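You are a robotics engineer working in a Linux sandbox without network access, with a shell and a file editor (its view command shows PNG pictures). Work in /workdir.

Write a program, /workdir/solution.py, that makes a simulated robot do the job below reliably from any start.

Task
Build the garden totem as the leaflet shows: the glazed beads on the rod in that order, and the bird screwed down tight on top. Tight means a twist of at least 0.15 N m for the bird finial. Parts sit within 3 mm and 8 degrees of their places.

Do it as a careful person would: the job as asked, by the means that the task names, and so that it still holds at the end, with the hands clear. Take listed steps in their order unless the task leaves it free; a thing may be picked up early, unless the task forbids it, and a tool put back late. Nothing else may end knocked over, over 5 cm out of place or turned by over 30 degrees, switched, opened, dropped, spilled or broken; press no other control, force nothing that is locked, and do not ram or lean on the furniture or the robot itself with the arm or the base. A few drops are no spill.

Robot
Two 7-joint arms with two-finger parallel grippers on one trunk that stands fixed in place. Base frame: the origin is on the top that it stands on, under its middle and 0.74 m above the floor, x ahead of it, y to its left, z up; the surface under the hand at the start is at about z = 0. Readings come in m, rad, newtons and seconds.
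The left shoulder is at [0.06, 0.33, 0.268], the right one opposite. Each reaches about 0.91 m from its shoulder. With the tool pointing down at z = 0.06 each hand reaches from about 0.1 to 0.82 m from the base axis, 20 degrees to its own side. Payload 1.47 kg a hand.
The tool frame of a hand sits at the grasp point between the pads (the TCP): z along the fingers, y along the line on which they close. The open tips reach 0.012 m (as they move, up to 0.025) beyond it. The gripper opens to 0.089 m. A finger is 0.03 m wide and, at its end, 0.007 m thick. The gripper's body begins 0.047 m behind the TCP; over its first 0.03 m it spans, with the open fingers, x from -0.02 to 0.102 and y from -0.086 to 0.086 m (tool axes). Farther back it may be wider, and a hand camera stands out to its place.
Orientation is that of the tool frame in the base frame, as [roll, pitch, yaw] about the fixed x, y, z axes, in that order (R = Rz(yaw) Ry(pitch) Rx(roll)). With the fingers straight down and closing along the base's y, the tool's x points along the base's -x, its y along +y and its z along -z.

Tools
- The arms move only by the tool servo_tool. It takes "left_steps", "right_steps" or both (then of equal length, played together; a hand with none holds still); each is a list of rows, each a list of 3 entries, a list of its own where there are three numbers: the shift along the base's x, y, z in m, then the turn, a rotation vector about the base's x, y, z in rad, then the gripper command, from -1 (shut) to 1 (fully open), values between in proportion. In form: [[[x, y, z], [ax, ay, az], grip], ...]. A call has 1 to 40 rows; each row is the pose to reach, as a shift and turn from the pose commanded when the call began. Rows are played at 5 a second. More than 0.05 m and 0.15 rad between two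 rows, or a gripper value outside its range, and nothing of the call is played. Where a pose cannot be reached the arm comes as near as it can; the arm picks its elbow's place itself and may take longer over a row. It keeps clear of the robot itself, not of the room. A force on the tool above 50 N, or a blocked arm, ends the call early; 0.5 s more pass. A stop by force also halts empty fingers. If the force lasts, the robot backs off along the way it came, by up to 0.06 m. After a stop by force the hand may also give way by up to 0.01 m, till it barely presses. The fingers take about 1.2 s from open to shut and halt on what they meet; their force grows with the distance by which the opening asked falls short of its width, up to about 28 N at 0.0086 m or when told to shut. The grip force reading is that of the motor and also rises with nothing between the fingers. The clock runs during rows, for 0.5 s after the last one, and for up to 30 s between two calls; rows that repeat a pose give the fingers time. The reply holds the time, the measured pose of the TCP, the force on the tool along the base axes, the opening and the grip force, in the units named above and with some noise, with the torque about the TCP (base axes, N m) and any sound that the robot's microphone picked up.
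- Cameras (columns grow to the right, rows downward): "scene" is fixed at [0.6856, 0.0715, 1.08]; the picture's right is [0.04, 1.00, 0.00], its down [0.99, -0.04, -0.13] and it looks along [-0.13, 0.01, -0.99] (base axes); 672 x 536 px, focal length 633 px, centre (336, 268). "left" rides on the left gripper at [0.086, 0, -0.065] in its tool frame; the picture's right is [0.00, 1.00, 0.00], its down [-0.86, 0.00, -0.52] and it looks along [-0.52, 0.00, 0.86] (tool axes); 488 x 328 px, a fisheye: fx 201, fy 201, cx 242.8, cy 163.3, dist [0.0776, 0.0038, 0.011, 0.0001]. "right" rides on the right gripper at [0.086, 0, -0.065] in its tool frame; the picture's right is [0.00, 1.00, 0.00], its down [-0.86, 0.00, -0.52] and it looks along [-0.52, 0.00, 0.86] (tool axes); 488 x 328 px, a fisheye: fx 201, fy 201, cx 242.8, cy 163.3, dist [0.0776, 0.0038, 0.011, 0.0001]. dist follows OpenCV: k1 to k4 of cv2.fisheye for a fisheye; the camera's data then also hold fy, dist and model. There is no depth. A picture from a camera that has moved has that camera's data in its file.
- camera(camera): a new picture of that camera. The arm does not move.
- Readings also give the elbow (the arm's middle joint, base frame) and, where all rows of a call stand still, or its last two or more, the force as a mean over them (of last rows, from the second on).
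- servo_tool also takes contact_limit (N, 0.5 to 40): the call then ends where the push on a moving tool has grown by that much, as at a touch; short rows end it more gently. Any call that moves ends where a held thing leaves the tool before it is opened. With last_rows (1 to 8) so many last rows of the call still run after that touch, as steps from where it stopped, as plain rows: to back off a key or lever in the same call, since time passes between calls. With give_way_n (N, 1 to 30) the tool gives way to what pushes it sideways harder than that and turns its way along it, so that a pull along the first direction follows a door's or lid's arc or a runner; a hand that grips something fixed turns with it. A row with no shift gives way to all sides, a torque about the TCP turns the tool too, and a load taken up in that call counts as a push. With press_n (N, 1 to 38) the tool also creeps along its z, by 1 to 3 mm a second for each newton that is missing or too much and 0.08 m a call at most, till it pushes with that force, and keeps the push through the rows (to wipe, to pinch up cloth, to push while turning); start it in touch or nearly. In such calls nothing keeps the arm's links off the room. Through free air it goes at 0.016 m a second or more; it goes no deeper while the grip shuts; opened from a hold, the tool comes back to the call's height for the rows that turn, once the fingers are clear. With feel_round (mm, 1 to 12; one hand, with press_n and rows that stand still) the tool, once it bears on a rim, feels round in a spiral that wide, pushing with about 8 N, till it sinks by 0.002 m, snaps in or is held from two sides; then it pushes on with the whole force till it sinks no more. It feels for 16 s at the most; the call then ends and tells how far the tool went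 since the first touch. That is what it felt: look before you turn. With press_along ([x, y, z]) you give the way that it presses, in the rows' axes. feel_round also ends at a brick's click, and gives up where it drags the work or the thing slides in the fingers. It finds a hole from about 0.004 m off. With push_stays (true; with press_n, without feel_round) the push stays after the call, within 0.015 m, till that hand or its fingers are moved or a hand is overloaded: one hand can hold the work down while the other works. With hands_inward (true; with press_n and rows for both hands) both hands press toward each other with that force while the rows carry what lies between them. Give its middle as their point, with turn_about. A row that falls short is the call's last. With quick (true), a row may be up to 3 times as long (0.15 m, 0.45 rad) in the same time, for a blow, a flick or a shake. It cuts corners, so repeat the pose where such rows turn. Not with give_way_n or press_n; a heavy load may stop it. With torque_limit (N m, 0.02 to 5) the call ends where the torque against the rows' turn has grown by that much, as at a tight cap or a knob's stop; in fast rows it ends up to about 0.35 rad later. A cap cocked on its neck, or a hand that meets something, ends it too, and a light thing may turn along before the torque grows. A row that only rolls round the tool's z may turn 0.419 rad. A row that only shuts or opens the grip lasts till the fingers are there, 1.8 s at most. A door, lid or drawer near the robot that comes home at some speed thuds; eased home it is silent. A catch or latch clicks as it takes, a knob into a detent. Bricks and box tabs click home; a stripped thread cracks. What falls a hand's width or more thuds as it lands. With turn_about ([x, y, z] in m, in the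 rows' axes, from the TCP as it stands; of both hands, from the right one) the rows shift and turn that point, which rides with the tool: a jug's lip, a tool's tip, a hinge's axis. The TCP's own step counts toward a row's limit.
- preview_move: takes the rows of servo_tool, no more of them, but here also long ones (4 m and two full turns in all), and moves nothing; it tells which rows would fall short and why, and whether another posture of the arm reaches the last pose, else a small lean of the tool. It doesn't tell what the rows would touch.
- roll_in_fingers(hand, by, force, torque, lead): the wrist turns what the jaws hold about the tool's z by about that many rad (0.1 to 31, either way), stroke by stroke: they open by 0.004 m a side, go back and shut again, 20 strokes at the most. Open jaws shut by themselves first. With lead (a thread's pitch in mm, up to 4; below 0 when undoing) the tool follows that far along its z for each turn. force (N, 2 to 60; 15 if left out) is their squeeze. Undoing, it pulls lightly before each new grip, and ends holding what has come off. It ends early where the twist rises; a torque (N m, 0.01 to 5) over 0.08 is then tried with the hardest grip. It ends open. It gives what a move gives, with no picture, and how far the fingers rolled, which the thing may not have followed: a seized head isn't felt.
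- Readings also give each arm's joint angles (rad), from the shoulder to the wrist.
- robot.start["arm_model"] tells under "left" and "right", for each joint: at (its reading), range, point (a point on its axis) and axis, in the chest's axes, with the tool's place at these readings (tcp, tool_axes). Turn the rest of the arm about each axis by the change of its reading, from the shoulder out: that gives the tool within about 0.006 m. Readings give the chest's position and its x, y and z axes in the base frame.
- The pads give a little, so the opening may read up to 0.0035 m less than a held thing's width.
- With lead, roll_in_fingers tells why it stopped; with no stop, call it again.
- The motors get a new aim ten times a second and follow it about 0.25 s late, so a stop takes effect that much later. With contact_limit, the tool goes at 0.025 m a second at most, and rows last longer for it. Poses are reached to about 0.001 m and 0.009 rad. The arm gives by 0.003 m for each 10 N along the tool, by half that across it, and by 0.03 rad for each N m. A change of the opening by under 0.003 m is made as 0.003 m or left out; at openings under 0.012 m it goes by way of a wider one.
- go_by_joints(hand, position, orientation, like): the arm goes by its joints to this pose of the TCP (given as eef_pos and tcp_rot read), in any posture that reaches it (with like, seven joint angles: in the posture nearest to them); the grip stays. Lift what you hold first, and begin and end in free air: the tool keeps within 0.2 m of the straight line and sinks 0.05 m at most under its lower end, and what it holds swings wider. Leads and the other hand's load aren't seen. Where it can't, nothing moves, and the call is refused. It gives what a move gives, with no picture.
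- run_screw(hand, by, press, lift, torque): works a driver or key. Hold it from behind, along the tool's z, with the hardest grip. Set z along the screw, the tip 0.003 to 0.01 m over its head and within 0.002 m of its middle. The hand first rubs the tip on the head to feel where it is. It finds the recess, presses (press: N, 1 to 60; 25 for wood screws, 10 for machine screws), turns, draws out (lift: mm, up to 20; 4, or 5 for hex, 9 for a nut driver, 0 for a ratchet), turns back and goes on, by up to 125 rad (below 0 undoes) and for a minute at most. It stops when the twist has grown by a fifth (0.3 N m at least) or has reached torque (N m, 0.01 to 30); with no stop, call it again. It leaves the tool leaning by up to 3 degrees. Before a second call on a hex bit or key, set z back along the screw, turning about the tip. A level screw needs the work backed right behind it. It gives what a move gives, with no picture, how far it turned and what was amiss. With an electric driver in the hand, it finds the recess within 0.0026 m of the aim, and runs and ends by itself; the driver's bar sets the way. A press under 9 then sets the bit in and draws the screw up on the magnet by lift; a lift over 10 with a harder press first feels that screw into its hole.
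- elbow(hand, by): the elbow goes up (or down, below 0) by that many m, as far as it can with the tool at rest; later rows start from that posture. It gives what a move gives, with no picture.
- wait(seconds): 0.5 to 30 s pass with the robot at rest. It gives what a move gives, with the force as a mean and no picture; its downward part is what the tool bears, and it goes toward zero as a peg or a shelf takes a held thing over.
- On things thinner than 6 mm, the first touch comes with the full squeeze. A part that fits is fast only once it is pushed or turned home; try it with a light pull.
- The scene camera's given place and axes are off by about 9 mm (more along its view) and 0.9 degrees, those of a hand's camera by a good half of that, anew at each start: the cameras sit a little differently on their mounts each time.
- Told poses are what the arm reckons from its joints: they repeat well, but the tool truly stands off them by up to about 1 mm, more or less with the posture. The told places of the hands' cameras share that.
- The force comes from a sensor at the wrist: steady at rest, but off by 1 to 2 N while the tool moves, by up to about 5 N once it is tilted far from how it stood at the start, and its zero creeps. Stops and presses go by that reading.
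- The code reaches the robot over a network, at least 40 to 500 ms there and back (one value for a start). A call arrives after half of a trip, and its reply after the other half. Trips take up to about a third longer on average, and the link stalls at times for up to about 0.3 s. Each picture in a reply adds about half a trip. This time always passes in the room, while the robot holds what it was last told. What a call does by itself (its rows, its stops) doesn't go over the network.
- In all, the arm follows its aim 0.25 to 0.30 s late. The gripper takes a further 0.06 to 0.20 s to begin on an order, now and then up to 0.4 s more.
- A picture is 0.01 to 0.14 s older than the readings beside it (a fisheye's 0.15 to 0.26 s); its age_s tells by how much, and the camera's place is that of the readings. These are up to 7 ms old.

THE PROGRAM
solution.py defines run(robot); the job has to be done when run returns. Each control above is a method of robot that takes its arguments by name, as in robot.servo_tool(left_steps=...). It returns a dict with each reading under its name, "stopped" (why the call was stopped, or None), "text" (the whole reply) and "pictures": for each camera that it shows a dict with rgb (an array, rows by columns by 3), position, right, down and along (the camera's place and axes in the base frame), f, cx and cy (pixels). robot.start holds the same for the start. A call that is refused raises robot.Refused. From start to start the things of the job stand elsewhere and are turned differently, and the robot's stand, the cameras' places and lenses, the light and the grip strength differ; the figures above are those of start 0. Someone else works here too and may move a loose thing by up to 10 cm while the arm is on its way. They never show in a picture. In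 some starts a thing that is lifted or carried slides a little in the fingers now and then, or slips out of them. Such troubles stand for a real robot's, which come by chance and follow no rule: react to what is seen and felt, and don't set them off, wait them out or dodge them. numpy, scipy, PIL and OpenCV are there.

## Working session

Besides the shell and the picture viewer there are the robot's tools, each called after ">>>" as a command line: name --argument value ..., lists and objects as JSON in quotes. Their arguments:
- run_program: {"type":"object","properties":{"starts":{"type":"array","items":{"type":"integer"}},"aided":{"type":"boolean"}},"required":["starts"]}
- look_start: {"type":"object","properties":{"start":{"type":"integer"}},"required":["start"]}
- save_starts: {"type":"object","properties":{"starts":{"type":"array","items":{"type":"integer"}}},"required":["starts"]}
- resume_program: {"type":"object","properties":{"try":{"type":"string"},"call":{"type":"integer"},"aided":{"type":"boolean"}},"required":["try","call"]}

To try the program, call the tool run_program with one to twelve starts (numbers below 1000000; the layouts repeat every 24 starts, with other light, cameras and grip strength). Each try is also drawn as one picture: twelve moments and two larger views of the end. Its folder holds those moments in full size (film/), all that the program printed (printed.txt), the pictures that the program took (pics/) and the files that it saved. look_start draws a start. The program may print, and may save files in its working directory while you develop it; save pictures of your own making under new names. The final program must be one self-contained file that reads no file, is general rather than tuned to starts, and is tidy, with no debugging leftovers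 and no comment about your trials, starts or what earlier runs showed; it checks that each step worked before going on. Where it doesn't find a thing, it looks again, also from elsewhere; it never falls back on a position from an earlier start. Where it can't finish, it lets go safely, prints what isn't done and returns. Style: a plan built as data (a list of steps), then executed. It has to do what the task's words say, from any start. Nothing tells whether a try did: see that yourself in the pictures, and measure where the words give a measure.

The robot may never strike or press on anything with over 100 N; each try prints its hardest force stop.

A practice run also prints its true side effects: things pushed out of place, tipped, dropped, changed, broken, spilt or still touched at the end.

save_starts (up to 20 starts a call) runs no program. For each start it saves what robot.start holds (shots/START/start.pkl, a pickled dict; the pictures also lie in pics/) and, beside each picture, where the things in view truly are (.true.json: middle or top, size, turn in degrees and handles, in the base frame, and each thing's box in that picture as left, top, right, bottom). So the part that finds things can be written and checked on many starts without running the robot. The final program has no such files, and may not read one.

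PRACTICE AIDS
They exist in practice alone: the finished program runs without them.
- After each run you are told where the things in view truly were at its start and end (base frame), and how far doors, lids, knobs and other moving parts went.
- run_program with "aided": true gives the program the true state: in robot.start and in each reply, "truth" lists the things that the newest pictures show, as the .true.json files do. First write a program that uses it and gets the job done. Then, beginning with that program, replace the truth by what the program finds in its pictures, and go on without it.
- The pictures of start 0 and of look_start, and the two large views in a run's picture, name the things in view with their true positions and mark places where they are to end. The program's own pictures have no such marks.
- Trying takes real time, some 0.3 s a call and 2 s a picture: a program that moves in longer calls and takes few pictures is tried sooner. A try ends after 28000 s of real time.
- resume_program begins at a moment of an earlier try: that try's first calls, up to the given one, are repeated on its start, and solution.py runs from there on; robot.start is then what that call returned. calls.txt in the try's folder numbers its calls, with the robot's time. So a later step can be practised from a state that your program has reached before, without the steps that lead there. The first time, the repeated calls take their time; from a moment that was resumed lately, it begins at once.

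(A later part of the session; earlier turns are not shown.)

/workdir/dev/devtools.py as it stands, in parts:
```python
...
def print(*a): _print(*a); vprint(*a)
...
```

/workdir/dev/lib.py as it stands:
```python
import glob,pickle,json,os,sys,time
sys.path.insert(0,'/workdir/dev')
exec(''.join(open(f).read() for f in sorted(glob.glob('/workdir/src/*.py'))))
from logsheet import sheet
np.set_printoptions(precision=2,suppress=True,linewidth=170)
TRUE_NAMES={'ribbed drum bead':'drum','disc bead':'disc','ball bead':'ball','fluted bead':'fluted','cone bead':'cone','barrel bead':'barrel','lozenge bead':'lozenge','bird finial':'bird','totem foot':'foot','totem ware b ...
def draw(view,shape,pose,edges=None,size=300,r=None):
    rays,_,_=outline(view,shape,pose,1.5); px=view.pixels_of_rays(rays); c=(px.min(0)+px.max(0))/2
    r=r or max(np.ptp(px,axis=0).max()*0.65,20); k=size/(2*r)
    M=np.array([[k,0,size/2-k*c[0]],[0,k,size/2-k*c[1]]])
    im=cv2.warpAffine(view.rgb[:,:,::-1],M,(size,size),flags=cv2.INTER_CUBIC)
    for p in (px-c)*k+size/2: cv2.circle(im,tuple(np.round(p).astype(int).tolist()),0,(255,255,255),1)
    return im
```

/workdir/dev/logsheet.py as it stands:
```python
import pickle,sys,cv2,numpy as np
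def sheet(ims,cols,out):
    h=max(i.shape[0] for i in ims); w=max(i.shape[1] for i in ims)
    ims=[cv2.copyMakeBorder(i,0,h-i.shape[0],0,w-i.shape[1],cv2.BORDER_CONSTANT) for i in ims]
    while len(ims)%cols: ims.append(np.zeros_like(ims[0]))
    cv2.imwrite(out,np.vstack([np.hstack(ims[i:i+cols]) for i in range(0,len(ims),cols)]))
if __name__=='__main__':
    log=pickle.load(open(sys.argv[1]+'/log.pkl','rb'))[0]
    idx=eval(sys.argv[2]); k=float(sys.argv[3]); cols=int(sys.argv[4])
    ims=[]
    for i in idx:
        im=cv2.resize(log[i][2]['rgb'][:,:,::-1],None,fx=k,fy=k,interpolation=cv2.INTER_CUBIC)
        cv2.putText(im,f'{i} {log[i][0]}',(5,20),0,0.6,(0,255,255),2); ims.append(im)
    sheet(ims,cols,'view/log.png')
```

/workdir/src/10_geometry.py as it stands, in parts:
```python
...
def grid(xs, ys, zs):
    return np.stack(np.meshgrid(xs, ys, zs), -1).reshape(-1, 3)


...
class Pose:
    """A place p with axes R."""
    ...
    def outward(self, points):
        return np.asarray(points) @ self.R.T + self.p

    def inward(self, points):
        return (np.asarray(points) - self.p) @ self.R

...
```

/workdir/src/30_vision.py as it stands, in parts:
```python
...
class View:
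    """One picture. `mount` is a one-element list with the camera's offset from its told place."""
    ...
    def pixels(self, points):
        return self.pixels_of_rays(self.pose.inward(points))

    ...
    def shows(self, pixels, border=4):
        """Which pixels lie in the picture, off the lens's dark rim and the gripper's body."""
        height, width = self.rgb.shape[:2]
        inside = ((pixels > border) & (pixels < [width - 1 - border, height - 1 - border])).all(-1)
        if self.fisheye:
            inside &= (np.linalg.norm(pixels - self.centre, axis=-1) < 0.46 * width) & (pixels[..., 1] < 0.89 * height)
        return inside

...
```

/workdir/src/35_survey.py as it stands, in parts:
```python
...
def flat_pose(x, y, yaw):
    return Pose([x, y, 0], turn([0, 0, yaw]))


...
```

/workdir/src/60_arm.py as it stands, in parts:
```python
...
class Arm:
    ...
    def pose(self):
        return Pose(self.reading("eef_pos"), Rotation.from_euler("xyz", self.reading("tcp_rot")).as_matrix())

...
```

View /workdir/view/log.png

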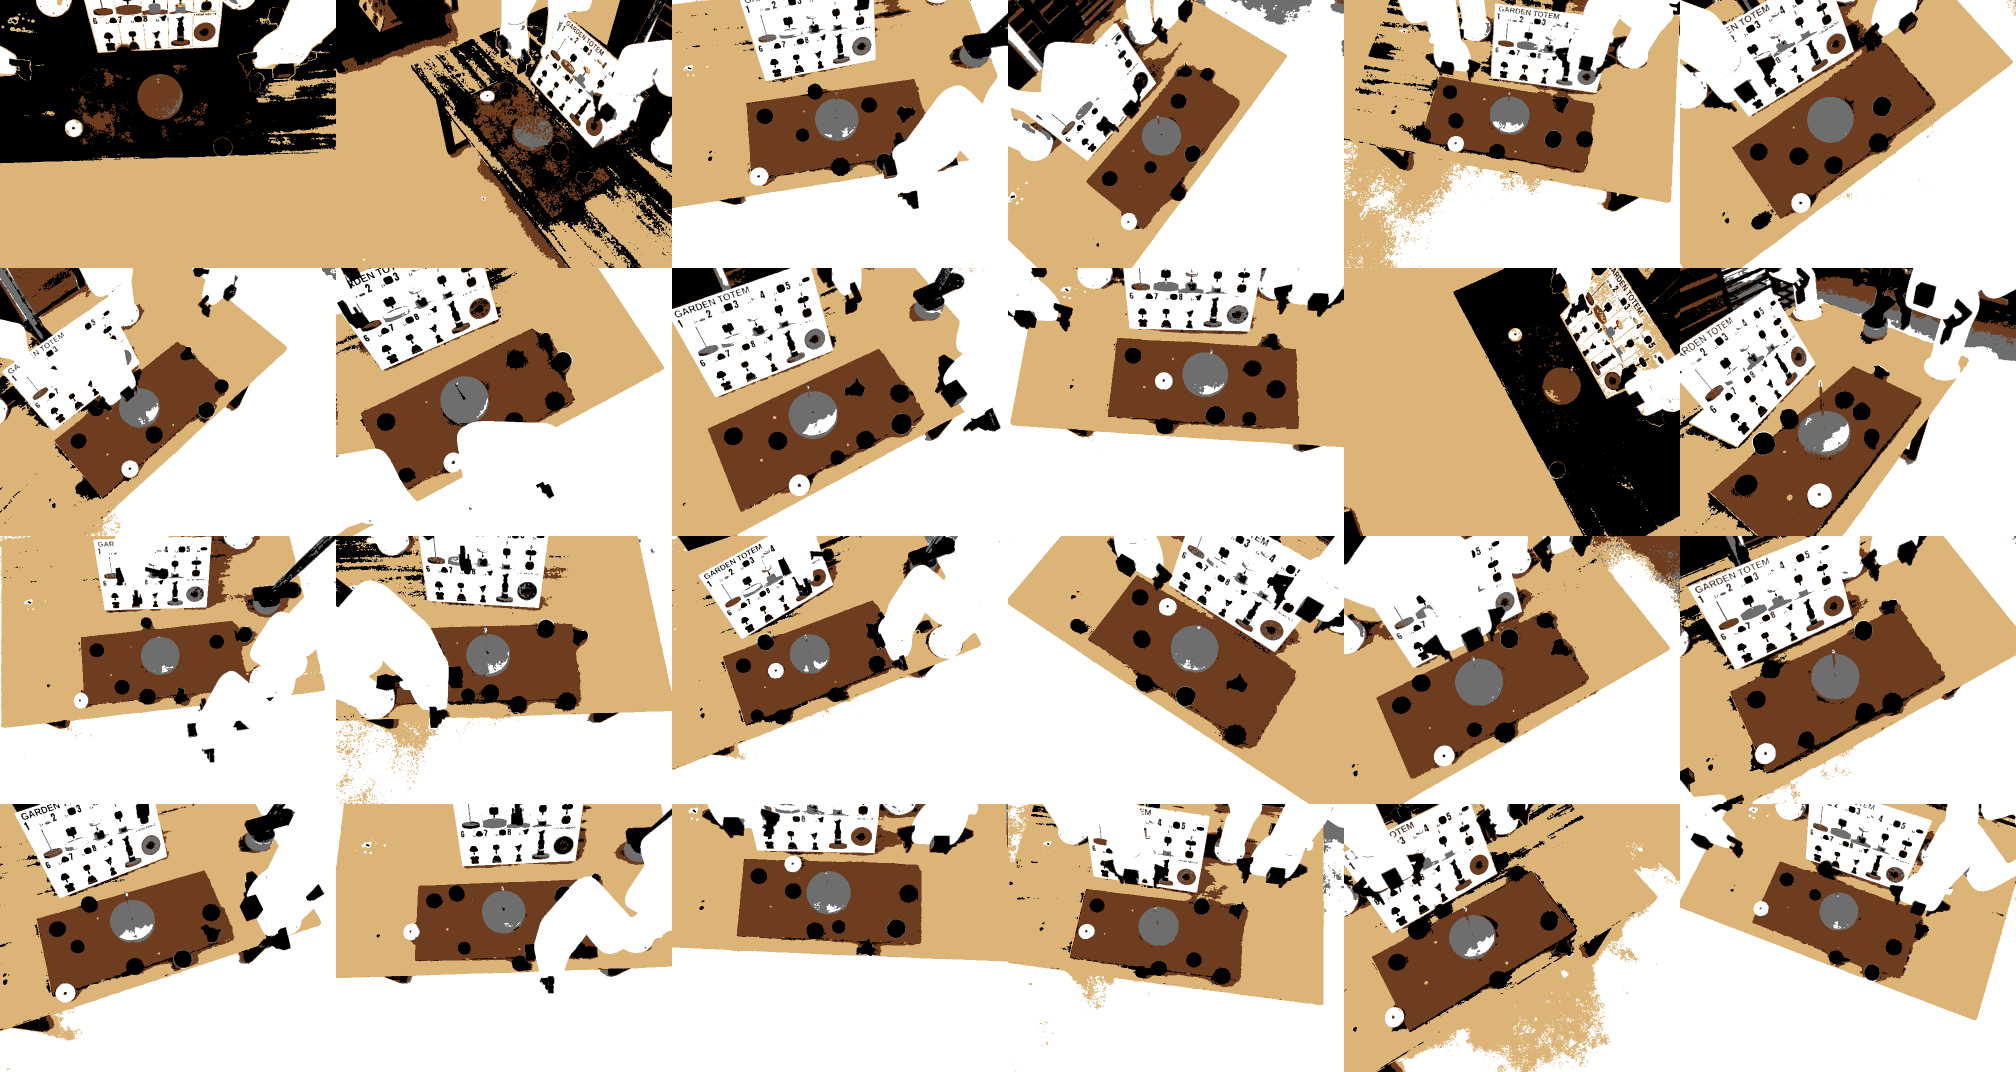

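```bash
cd /workdir && cat > dev/t_expo.py <<'EOF'
exec(open('/workdir/dev/lib.py').read())
for run in sys.argv[1:]:
    log=pickle.load(open(f'runs/{run}/log.pkl','rb'))[0]; out={}
    for tag,c,p,r,T in log:
        if 'board' not in T: continue
        v=View(p,[Pose([0,0,0])]); B=flat_pose(*T['board']['centre'][:2],np.radians(T['board']['yaw']))
        P=B.outward(grid(np.linspace(-.29,.29,30),np.linspace(-.12,.12,14),[.012])); px=v.pixels(P); ok=v.shows(px)&(v.pose.inward(P)[:,2]>0)
        if ok.sum()<60: continue
        at=px[ok].round().astype(int); L=np.log(v.rgb[at[:,1],at[:,0]]+1.)
        out.setdefault(c,[]).append((np.median(L[:,1]),np.median(L[:,0]-L[:,2]),np.median(L[:,1]-L[:,[0,2]].mean(1))))
    for c,o in out.items(): print(run,c,'light',np.array(o)[:16,0],'\n     warm',np.array(o)[:16,1],'green',np.array(o)[:3,2])
EOF
python3 dev/t_expo.py 005_start1 005_start23 006_start1 011_start0 011_start18 012_start8
```

```text
005_start1 scene light [4.45] 
     warm [0.65] green [-0.01]
005_start1 right light [4.63 4.64 4.55 4.49 4.44 4.41 4.52 4.67 4.62 4.62 4.52] 
     warm [0.5  0.49 0.49 0.52 0.51 0.38 0.52 0.5  0.49 0.51 0.52] green [0.01 0.01 0.01]
005_start1 left light [4.58 4.51 4.37 4.34 4.41 4.38 4.36 4.33 4.48 4.34 4.49 4.43 4.36 4.42 4.38 4.42] 
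     warm [0.44 0.44 0.46 0.46 0.46 0.48 0.47 0.5  0.47 0.47 0.45 0.46 0.47 0.45 0.46 0.47] green [-0.01 -0.01 -0.01]
005_start23 scene light [4.47] 
     warm [0.58] green [-0.]
005_start23 right light [4.56 4.57 4.5  4.48 4.52 4.49 4.56 4.62 4.5  4.52 4.6  4.56 4.5  4.52 4.52] 
     warm [0.46 0.48 0.47 0.47 0.45 0.46 0.43 0.45 0.47 0.47 0.45 0.45 0.46 0.46 0.48] green [ 0. -0. -0.]
005_start23 left light [4.48 4.36 4.3  4.29 4.35 4.26 4.3  4.2  4.26 4.34 4.41 4.44 4.39] 
     warm [0.48 0.49 0.51 0.51 0.51 0.51 0.53 0.44 0.51 0.5  0.5  0.5  0.5 ] green [0.01 0.   0.  ]
006_start1 scene light [4.45] 
     warm [0.65] green [-0.01]
006_start1 right light [4.63 4.5  4.37 4.38 5.   4.45 4.55 4.49 4.49 4.47 4.49] 
     warm [0.5  0.48 0.41 0.41 0.37 0.52 0.51 0.51 0.51 0.38 0.51] green [0.01 0.01 0.02]
006_start1 left light [4.58 4.42 4.37 4.39 4.49 4.73 4.64 4.69 4.64 4.62 4.57] 
     warm [0.44 0.25 0.68 0.67 0.43 0.43 0.44 0.43 0.43 0.43 0.44] green [-0.01 -0.01  0.24]
011_start0 scene light [4.26 4.28] 
     warm [0.6 0.6] green [ 0. -0.]
011_start0 right light [4.48 4.48 4.45 4.37] 
     warm [0.52 0.52 0.52 0.53] green [-0. -0. -0.]
011_start0 left light [4.48 4.39 4.37 4.3 ] 
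     warm [0.54 0.56 0.55 0.56] green [0.01 0.01 0.01]
011_start18 scene light [4.38 4.39] 
     warm [0.61 0.62] green [0.01 0.01]
011_start18 left light [4.52 4.57 4.51 4.48] 
     warm [0.44 0.43 0.44 0.44] green [-0.03 -0.03 -0.03]
011_start18 right light [4.52 4.42 4.39] 
     warm [0.58 0.59 0.59] green [0.02 0.02 0.02]
012_start8 scene light [4.08] 
     warm [0.57] green [0.02]
012_start8 right light [4.43 4.37 4.55 4.54 4.45 4.5 ] 
     warm [0.45 0.45 0.43 0.44 0.43 0.43] green [0.03 0.03 0.03]
012_start8 left light [4.49] 
     warm [0.34] green [0.04]
```

```bash
cd /workdir && ls && ls src dev runs && wc -l src/*.py
```

```text
__pycache__
dev
pics
runs
shots
solution.py
src
start0
view
dev:
balls.txt
base0.py
bundle.py
colstats.py
devtools.py
exp_around.py
exp_bird.py
exp_calib.py
exp_common.py
exp_screw.py
exp_screw2.py
exp_survey.py
exp_thread.py
fitbird.py
kin0.py
lib.py
links.py
logsheet.py
mk.sh
mosaic.py
mounts.pkl
sheet.py
t_expo.py
t_survey.py
vis0.py

runs:
003_start1
004_start1
005_start1
005_start23
005_start7
006_start1
007_start1
008_start1
009_start1
010_start1
011_start0
011_start13
011_start14
011_start18
011_start20
011_start26
011_start3
011_start8
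012_start18
012_start20
012_start8

src:
10_geometry.py
20_things.py
30_vision.py
35_survey.py
40_room.py
50_chain.py
60_arm.py
   90 src/10_geometry.py
   68 src/20_things.py
  185 src/30_vision.py
   46 src/35_survey.py
   71 src/40_room.py
   67 src/50_chain.py
  226 src/60_arm.py
  753 total
```

```bash
cd /workdir && cat src/10_geometry.py src/20_things.py
```

```text
import numpy as np
import cv2
from scipy.ndimage import map_coordinates
from scipy.sparse.csgraph import dijkstra
from scipy.spatial.transform import Rotation

UP = np.array([0.0, 0.0, 1.0])
MM = 0.001


class Trouble(Exception):
    """An attempt did not work; the step may be tried again."""


# ---------------------------------------------------------------- geometry

def unit(v):
    v = np.asarray(v, float)
    return v / np.maximum(np.linalg.norm(v, axis=-1, keepdims=True), 1e-12)


def turn(vector):
    return Rotation.from_rotvec(vector).as_matrix()


def turn_vector(matrix):
    return Rotation.from_matrix(matrix).as_rotvec()


def angle_between(a, b):
    return float(np.arccos(np.clip(unit(a) @ unit(b), -1, 1)))


def swing(a, b):
    """The shortest turn that takes direction a to direction b."""
    axis = np.cross(a, b)
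    if np.linalg.norm(axis) < 1e-9:
        axis = np.cross(a, [0.36, 0.48, 0.8])
    return turn(unit(axis) * angle_between(a, b))


def grid(xs, ys, zs):
    return np.stack(np.meshgrid(xs, ys, zs), -1).reshape(-1, 3)


def spread_directions(count):
    """Directions spread evenly over the sphere."""
    z = 1 - 2 * (np.arange(count) + 0.5) / count
    angle = np.arange(count) * np.pi * (3 - np.sqrt(5))
    return np.c_[np.sqrt(1 - z * z) * np.cos(angle), np.sqrt(1 - z * z) * np.sin(angle), z]


def leaning(heading, lean):
    """Tool axes with the fingers leaning toward a heading; the camera is on the low side for lean > 0."""
    z = np.array([np.sin(lean) * np.cos(heading), np.sin(lean) * np.sin(heading), -np.cos(lean)])
    y = np.array([-np.sin(heading), np.cos(heading), 0.0])
    return np.column_stack([np.cross(y, z), y, z])


class Pose:
    """A place p with axes R."""

    def __init__(self, p, R=np.eye(3)):
        self.p, self.R = np.array(p, float), np.array(R, float)

    def __matmul__(self, other):
        return Pose(self.p + self.R @ other.p, self.R @ other.R)

    def inverse(self):
        return Pose(-self.R.T @ self.p, self.R.T)

    def shifted(self, by):
        return Pose(self.p + by, self.R)

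    def outward(self, points):
        return np.asarray(points) @ self.R.T + self.p

    def inward(self, points):
        return (np.asarray(points) - self.p) @ self.R

    def toward(self, other, share):
        return Pose(self.p + share * (other.p - self.p), turn(share * turn_vector(other.R @ self.R.T)) @ self.R)

    @property
    def axis(self):
        return self.R[:, 2]

    @property
    def tilt(self):
        return angle_between(self.axis, UP)


# ---------------------------------------------------------------- the things of the job

class Turned:
    """A convex solid of revolution about z, from (height, radius) pairs in mm."""

    def __init__(self, rings):
        self.z, self.r = np.array(rings, float).T * MM
        angle = np.linspace(0, 2 * np.pi, 48, endpoint=False)
        self.points = np.vstack([np.c_[r * np.cos(angle), r * np.sin(angle), np.full(48, z)]
                                 for z, r in zip(self.z, self.r)])

    def reach(self, directions):
        sideways = np.hypot(directions[:, 0], directions[:, 1])
        return (np.outer(directions[:, 2], self.z) + np.outer(sideways, self.r)).max(1)


class Ellipsoid:
    """An ellipsoid in the xz plane: middle and half axes in mm, nose-up pitch in degrees."""

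    def __init__(self, x, z, pitch, half_axes):
        self.middle = np.array([x, 0, z]) * MM
        self.axes = turn([0, -np.radians(pitch), 0]) @ np.diag(half_axes) * MM
        self.points = self.middle + spread_directions(400) @ self.axes.T

    def reach(self, directions):
        return directions @ self.middle + np.linalg.norm(directions @ self.axes, axis=1)


class Shape:
    """A thing as a union of convex solids, and its glaze as an OpenCV hue band with a least saturation."""

    def __init__(self, solids, glaze):
        self.solids, self.glaze = solids, glaze
        self.points = np.vstack([solid.points for solid in solids])
        self.height = np.ptp(self.points[:, 2])
        self.radius = np.hypot(self.points[:, 0], self.points[:, 1]).max()

    def depth(self, R):
        """How far the shape reaches below its middle when it is turned by R."""
        return -(self.points @ R[2]).min()


def bead(upper_rings, glaze):
    """A bead that is the same either way up."""
    return Shape([Turned([(-z, r) for z, r in upper_rings[::-1]] + upper_rings)], glaze)


SHAPES = {
    "drum": bead([(12, 27.8), (16, 26.6), (19, 24.4)], (100, 122, 70)),
    "disc": bead([(3, 29.1), (6, 28.4), (8, 26.3)], "grey"),
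    "ball": bead([(4, 23.6), (10, 22.6), (15, 20.6), (18, 18.3), (20, 15)], (5, 14, 160)),
    "fluted": bead([(4, 27.5), (7, 26.5), (9, 24.3)], (30, 70, 65)),
    "cone": Shape([Turned([(-16.5, 23.3), (-14, 24.8), (-10, 25), (-4, 23.2), (5, 18.7), (16.5, 12.1)])], (172, 4, 130)),
    "barrel": bead([(3, 17.7), (8, 17), (11, 15.7), (13, 13.5)], (17, 30, 165)),
    "lozenge": bead([(2, 25.3), (9, 20), (17, 11.6)], (126, 155, 70)),
    "bird": Shape([Turned([(-27, 13.6), (-25.5, 14.6), (-14.2, 14.6), (-12.7, 13.6)]),
                   Ellipsoid(-0.1, 1.2, 12.7, [23.7, 13, 13.9]),
                   Ellipsoid(15.7, 17.7, 0, [9.05, 9.05, 9.05]),
                   Ellipsoid(-24, 5, -29.2, [11.5, 6.6, 3.2])], (74, 98, 70)),
}
FOOT = Shape([Turned([(12, 73.9), (37, 73.9), (39, 72.7)])], "grey")
BENCH_BACK = 0.635                          # from the board's middle; furniture stands behind it
BOARD = np.array([0.31, 0.14, 0.012])       # half length, half width, height
FOOT_RADIUS, FOOT_RIM, FOOT_TOP = 0.075, 0.042, 0.044   # the beads rest on a washer
ROD_RADIUS, ROD_TOP = 0.004, 0.228
LEAFLET = np.array([0.21, 0.0965, 0.265])   # half width, half depth, height; it faces its own +y
```

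```bash
cd /workdir && cat src/30_vision.py src/35_survey.py
```

```text
# ---------------------------------------------------------------- pictures

class View:
    """One picture. `mount` is a one-element list with the camera's offset from its told place."""

    def __init__(self, picture, mount):
        self.rgb = np.ascontiguousarray(picture["rgb"])
        axes = np.column_stack([picture["right"], picture["down"], picture["along"]])
        self.told = Pose(picture["position"], Rotation.from_matrix(axes).as_matrix())
        self.mount = mount
        self.focal = np.array([picture["f"], picture.get("fy", picture["f"])])
        self.centre = np.array([picture["cx"], picture["cy"]])
        self.fisheye = picture.get("model") == "fisheye"
        self.angles = np.linspace(0, 1.5, 1500)
        self.radii = (self.angles * np.polyval(np.r_[picture["dist"][::-1], 1], self.angles ** 2)
                      if self.fisheye else np.tan(self.angles))
        smooth = cv2.GaussianBlur(self.rgb, (0, 0), 0.7)
        self.hsv = cv2.cvtColor(smooth, cv2.COLOR_RGB2HSV)
        logs = np.log(smooth.astype(np.float32) + 1)
        light, warmth = logs[..., 1], logs[..., 0] - logs[..., 2]
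        plain = np.abs(light - (logs[..., 0] + logs[..., 2]) / 2) < 0.11
        brown = plain & (warmth > 0.33) & (warmth < 0.85) & (self.hsv[..., 2] > 60)
        warmth -= np.median(warmth[brown]) if brown.sum() > 500 else 0.5
        bench = plain & (np.abs(warmth) < 0.14) & (self.hsv[..., 2] > 40)
        light = light - (np.percentile(light[bench], 92) if bench.sum() > 500 else 5.2)
        grey = plain & (warmth < -0.14) & (warmth > -0.7) & (self.hsv[..., 2] > 48)
        self.masks = {"bench": bench, "wood": bench & (light > -0.42), "board": bench & (light <= -0.42),
                      "grey": grey, "white": grey & (light > -0.38), "stone": grey & (light < -0.2)}

    @property
    def pose(self):
        return self.told @ self.mount[0]

    def rays(self, pixels):
        """Directions of pixels in the camera's own axes."""
        flat = (pixels - self.centre) / self.focal
        angle = np.interp(np.linalg.norm(flat, axis=-1, keepdims=True), self.radii, self.angles)
        return np.concatenate([unit(flat) * np.sin(angle), np.cos(angle)], -1)

    def pixels_of_rays(self, rays):
        angle = np.arctan2(np.linalg.norm(rays[..., :2], axis=-1, keepdims=True), rays[..., 2:])
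        return self.centre + self.focal * unit(rays[..., :2]) * np.interp(angle, self.angles, self.radii)

    def pixels(self, points):
        return self.pixels_of_rays(self.pose.inward(points))

    def on_level(self, pixels, z):
        """Where the pixels' rays meet the height z."""
        pose = self.pose
        rays = self.rays(pixels) @ pose.R.T
        return pose.p + rays * (z - pose.p[2]) / np.minimum(rays[..., 2:], -1e-3)

    def shows(self, pixels, border=4):
        """Which pixels lie in the picture, off the lens's dark rim and the gripper's body."""
        height, width = self.rgb.shape[:2]
        inside = ((pixels > border) & (pixels < [width - 1 - border, height - 1 - border])).all(-1)
        if self.fisheye:
            inside &= (np.linalg.norm(pixels - self.centre, axis=-1) < 0.46 * width) & (pixels[..., 1] < 0.89 * height)
        return inside

    def sample(self, image, pixels, order=1):
        return map_coordinates(image, [pixels[..., 1], pixels[..., 0]], order=order, mode="nearest", output=float)

    def mask(self, glaze):
        """Pixels of a named kind of surface, or of a hue band with a least saturation."""
        if glaze not in self.masks:
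            hue, saturation, value = np.moveaxis(self.hsv, -1, 0)
            low, high, least = glaze
            self.masks[glaze] = ((hue.astype(int) - low) % 180 <= (high - low) % 180) & (saturation > least) & (value > 30)
        return self.masks[glaze].view(np.uint8)

    def finds(self, glaze, points):
        """Which points lie on pixels of a glaze."""
        pixels = self.pixels(points)
        shown = self.shows(pixels)
        at = np.rint(pixels * shown[..., None]).astype(int)
        return shown & (self.mask(glaze)[at[..., 1], at[..., 0]] > 0)


# ---------------------------------------------------------------- fitting a shape's outline

def outline(view, shape, pose, spacing=2.5):
    """The shape's outline in a view: rays and outward normals in camera axes, and the solid that each touches."""
    local = view.pose.inverse() @ pose
    frame = swing(UP, unit(local.p))
    hulls = []
    for solid in shape.solids:
        points = local.outward(solid.points) @ frame
        flat = (points[:, :2] / np.maximum(points[:, 2:], 1e-3)).astype(np.float32)
        corners = cv2.convexHull(flat)[:, 0].astype(float)
        sides = np.roll(corners, -1, 0) - corners
        hulls.append((corners, sides, unit(sides[:, ::-1] * [1, -1])))
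    rays, normals, owners = [], [], []
    for k, (corners, sides, outward) in enumerate(hulls):
        way = np.r_[0, np.cumsum(np.linalg.norm(sides, axis=1))]
        count = int(np.clip(way[-1] * view.focal[0] / spacing, 16, 120))
        at = (np.arange(count) + 0.5) * way[-1] / count
        side = np.searchsorted(way, at) - 1
        flat = corners[side] + unit(sides[side]) * (at - way[side])[:, None]
        free = np.ones(count, bool)
        for j, (other, _, facing) in enumerate(hulls):
            if j != k:
                free &= ((flat[:, None] - other) * facing).sum(-1).max(1) > 1.5 / view.focal[0]
        flat, facing = flat[free], outward[side][free]
        rays.append(unit(np.c_[flat, np.ones(len(flat))]) @ frame.T)
        normals.append(unit(np.c_[facing, -(facing * flat).sum(1)]) @ frame.T)
        owners.append(np.full(len(flat), k))
    return np.vstack(rays), np.vstack(normals), np.concatenate(owners)


class Edges:
    """The edge found in a view along a shape's expected outline, as planes through the camera."""

    def __init__(self, view, shape, pose, search, held=False):
        rays, normals, owners = outline(view, shape, pose)
        pixels = view.pixels_of_rays(rays)
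        across = unit(view.pixels_of_rays(rays + 1e-3 * normals) - pixels)
        offsets = np.arange(-search - 2.5, search + 2.6, 0.5)
        glazed = view.sample(view.mask(shape.glaze), pixels[:, None] + across[:, None] * offsets[:, None])
        windows = np.lib.stride_tricks.sliding_window_view(glazed, 11, axis=1)
        step = windows[..., :5].mean(-1) - windows[..., 6:].mean(-1)
        best = np.argmax(step - 0.15 * (offsets[5:-5] / search) ** 2, axis=1)
        found = pixels + across * offsets[5:-5][best, None]
        fine = np.arange(-3, 3.01, 0.25)
        for _ in range(2):
            line = found[:, None] + across[:, None] * fine[:, None]
            colours = np.stack([view.sample(view.rgb[..., k], line) for k in range(3)], -1)
            outside = colours[:, -3:].mean(1)
            contrast = colours[:, :3].mean(1) - outside
            share = ((colours - outside[:, None]) * contrast[:, None]).sum(-1) / ((contrast ** 2).sum(1) + 1)[:, None]
            found = found + across * np.clip(np.clip(share, 0, 1).sum(1) * 0.25 - 3.125, -1.2, 1.2)[:, None]
        visible = view.shows(pixels) & view.shows(found)
        if not held:
            visible &= outside.max(1) > 36
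        good = visible & (step[np.arange(len(best)), best] > 0.55) & (np.linalg.norm(contrast, axis=1) > 12)
        measured = view.rays(found[good])
        self.view, self.expected, self.visible = view, len(rays), int(visible.sum())
        self.normals = unit(normals[good] - measured * (normals[good] * measured).sum(1, keepdims=True))
        self.owners = owners[good]

    def misses(self, shape, pose, mount):
        """By how many pixels each found edge lies outside the shape."""
        camera = pose.inverse() @ self.view.told @ mount
        normals = self.normals @ camera.R.T
        reach = np.zeros(len(normals))
        for k, solid in enumerate(shape.solids):
            reach[self.owners == k] = solid.reach(normals[self.owners == k])
        return (normals @ camera.p - reach) * self.view.focal[0] / np.linalg.norm(camera.p)


def nudged(pose, change):
    """A pose shifted along and turned about its own axes."""
    return pose @ Pose(change[:3], turn(change[3:]))


def least_change(misses, spreads, rounds=3, scale=0.5):
    """Robust least squares for a small change whose terms are expected to be about as large as `spreads`."""
    free = np.flatnonzero(spreads)
    change, basis = np.zeros(len(spreads)), np.diag(spreads)[free]
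    for _ in range(rounds):
        now = misses(change)
        slopes = np.array([(misses(change + 1e-3 * b) - now) * 1e3 for b in basis])
        weighted = slopes / (1 + (now / scale) ** 2)
        step = np.linalg.solve(weighted @ slopes.T + np.eye(len(free)), weighted @ now + change[free] / spreads[free])
        change = change - step @ basis
    return change


class Fit:
    """A shape's pose, fitted to its outline in some views. `spreads` tells how free each term of the pose is."""

    def __init__(self, shape, pose, views, spreads, searches=(8, 4, 2.5), held=False):
        self.shape, self.pose = shape, pose
        for search in searches:
            self.edges = [Edges(view, shape, self.pose, search, held) for view in views]
            self.pose = nudged(self.pose, least_change(lambda c: self.misses(nudged(self.pose, c)),
                                                       np.array(spreads), scale=search / 5))
        agreement = 1 / (1 + (self.misses(self.pose) / 0.8) ** 2)
        expected = sum(max(e.visible, 0.6 * e.expected) for e in self.edges)
        self.quality = float(agreement.sum() / expected)

    def misses(self, pose):
        return np.concatenate([e.misses(self.shape, pose, e.view.mount[0]) for e in self.edges])


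# ---------------------------------------------------------------- finding the board, the leaflet and the foot

def flat_pose(x, y, yaw):
    return Pose([x, y, 0], turn([0, 0, yaw]))


def rectangle_rim(middle, half_a, half_b):
    """Points round a rectangle, and the outward direction at each."""
    points, outward = [], []
    for out, along in ((half_a, half_b), (half_b, half_a)):
        share = np.linspace(-0.88, 0.88, int(np.linalg.norm(along) / 0.02))[:, None]
        for side in (-1, 1):
            points.append(middle + side * np.array(out) + share * along)
            outward.append(np.tile(side * unit(out), (len(share), 1)))
    return np.vstack(points), np.vstack(outward)


CIRCLE = np.c_[np.cos(np.arange(24) * np.pi / 12), np.sin(np.arange(24) * np.pi / 12), np.zeros(24)]
RIMS = {   # rim points, outward directions, what lies inside the rim, what lies outside it
    "board": (*rectangle_rim(UP * BOARD[2], BOARD * [1, 0, 0], BOARD * [0, 1, 0]), "board", "wood"),
    "leaflet": (*rectangle_rim(UP * LEAFLET[2] / 2, LEAFLET * [1, 0, 0], LEAFLET * [0, -1, 0.5]), "white", "bench"),
    "foot": (CIRCLE * FOOT_RADIUS + UP * 0.03, CIRCLE, "stone", "board"),
}


def find_rim(name, views, about, spans, step, finest):
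    """Search a grid of places round a pose, ever finer, for a thing's rim; gives its pose and the rim's share seen."""
    rim, outward, inner, outer = RIMS[name]
    arm = np.abs(rim[:, 0]).max()
    while True:
        steps = np.array([step, step, 1.5 * step / arm])
        counts = np.ceil(np.array(spans) / steps - 1e-6)
        places = grid(*[np.arange(-n, n + 1) * size for n, size in zip(counts, steps)])
        turns = about.R @ turn(places[:, 2:] * UP)
        middles = about.outward(places * [1, 1, 0])[:, None]
        inside, outside = (middles + (rim + side * max(0.8 * step, finest) * outward) @ turns.transpose(0, 2, 1)
                           for side in (-1, 1))
        score = sum((view.finds(inner, inside) & view.finds(outer, outside)).mean(1) for view in views)
        best = places[np.argmax(score)]
        near = (np.abs(places - best) <= 2.1 * steps).all(1) & (score >= 0.95 * score.max())
        about = about @ flat_pose(*places[near].mean(0))
        if step < 0.6 * finest:
            return about, score.max()
        spans, step = 1.5 * steps * (counts > 0), step / 2
```

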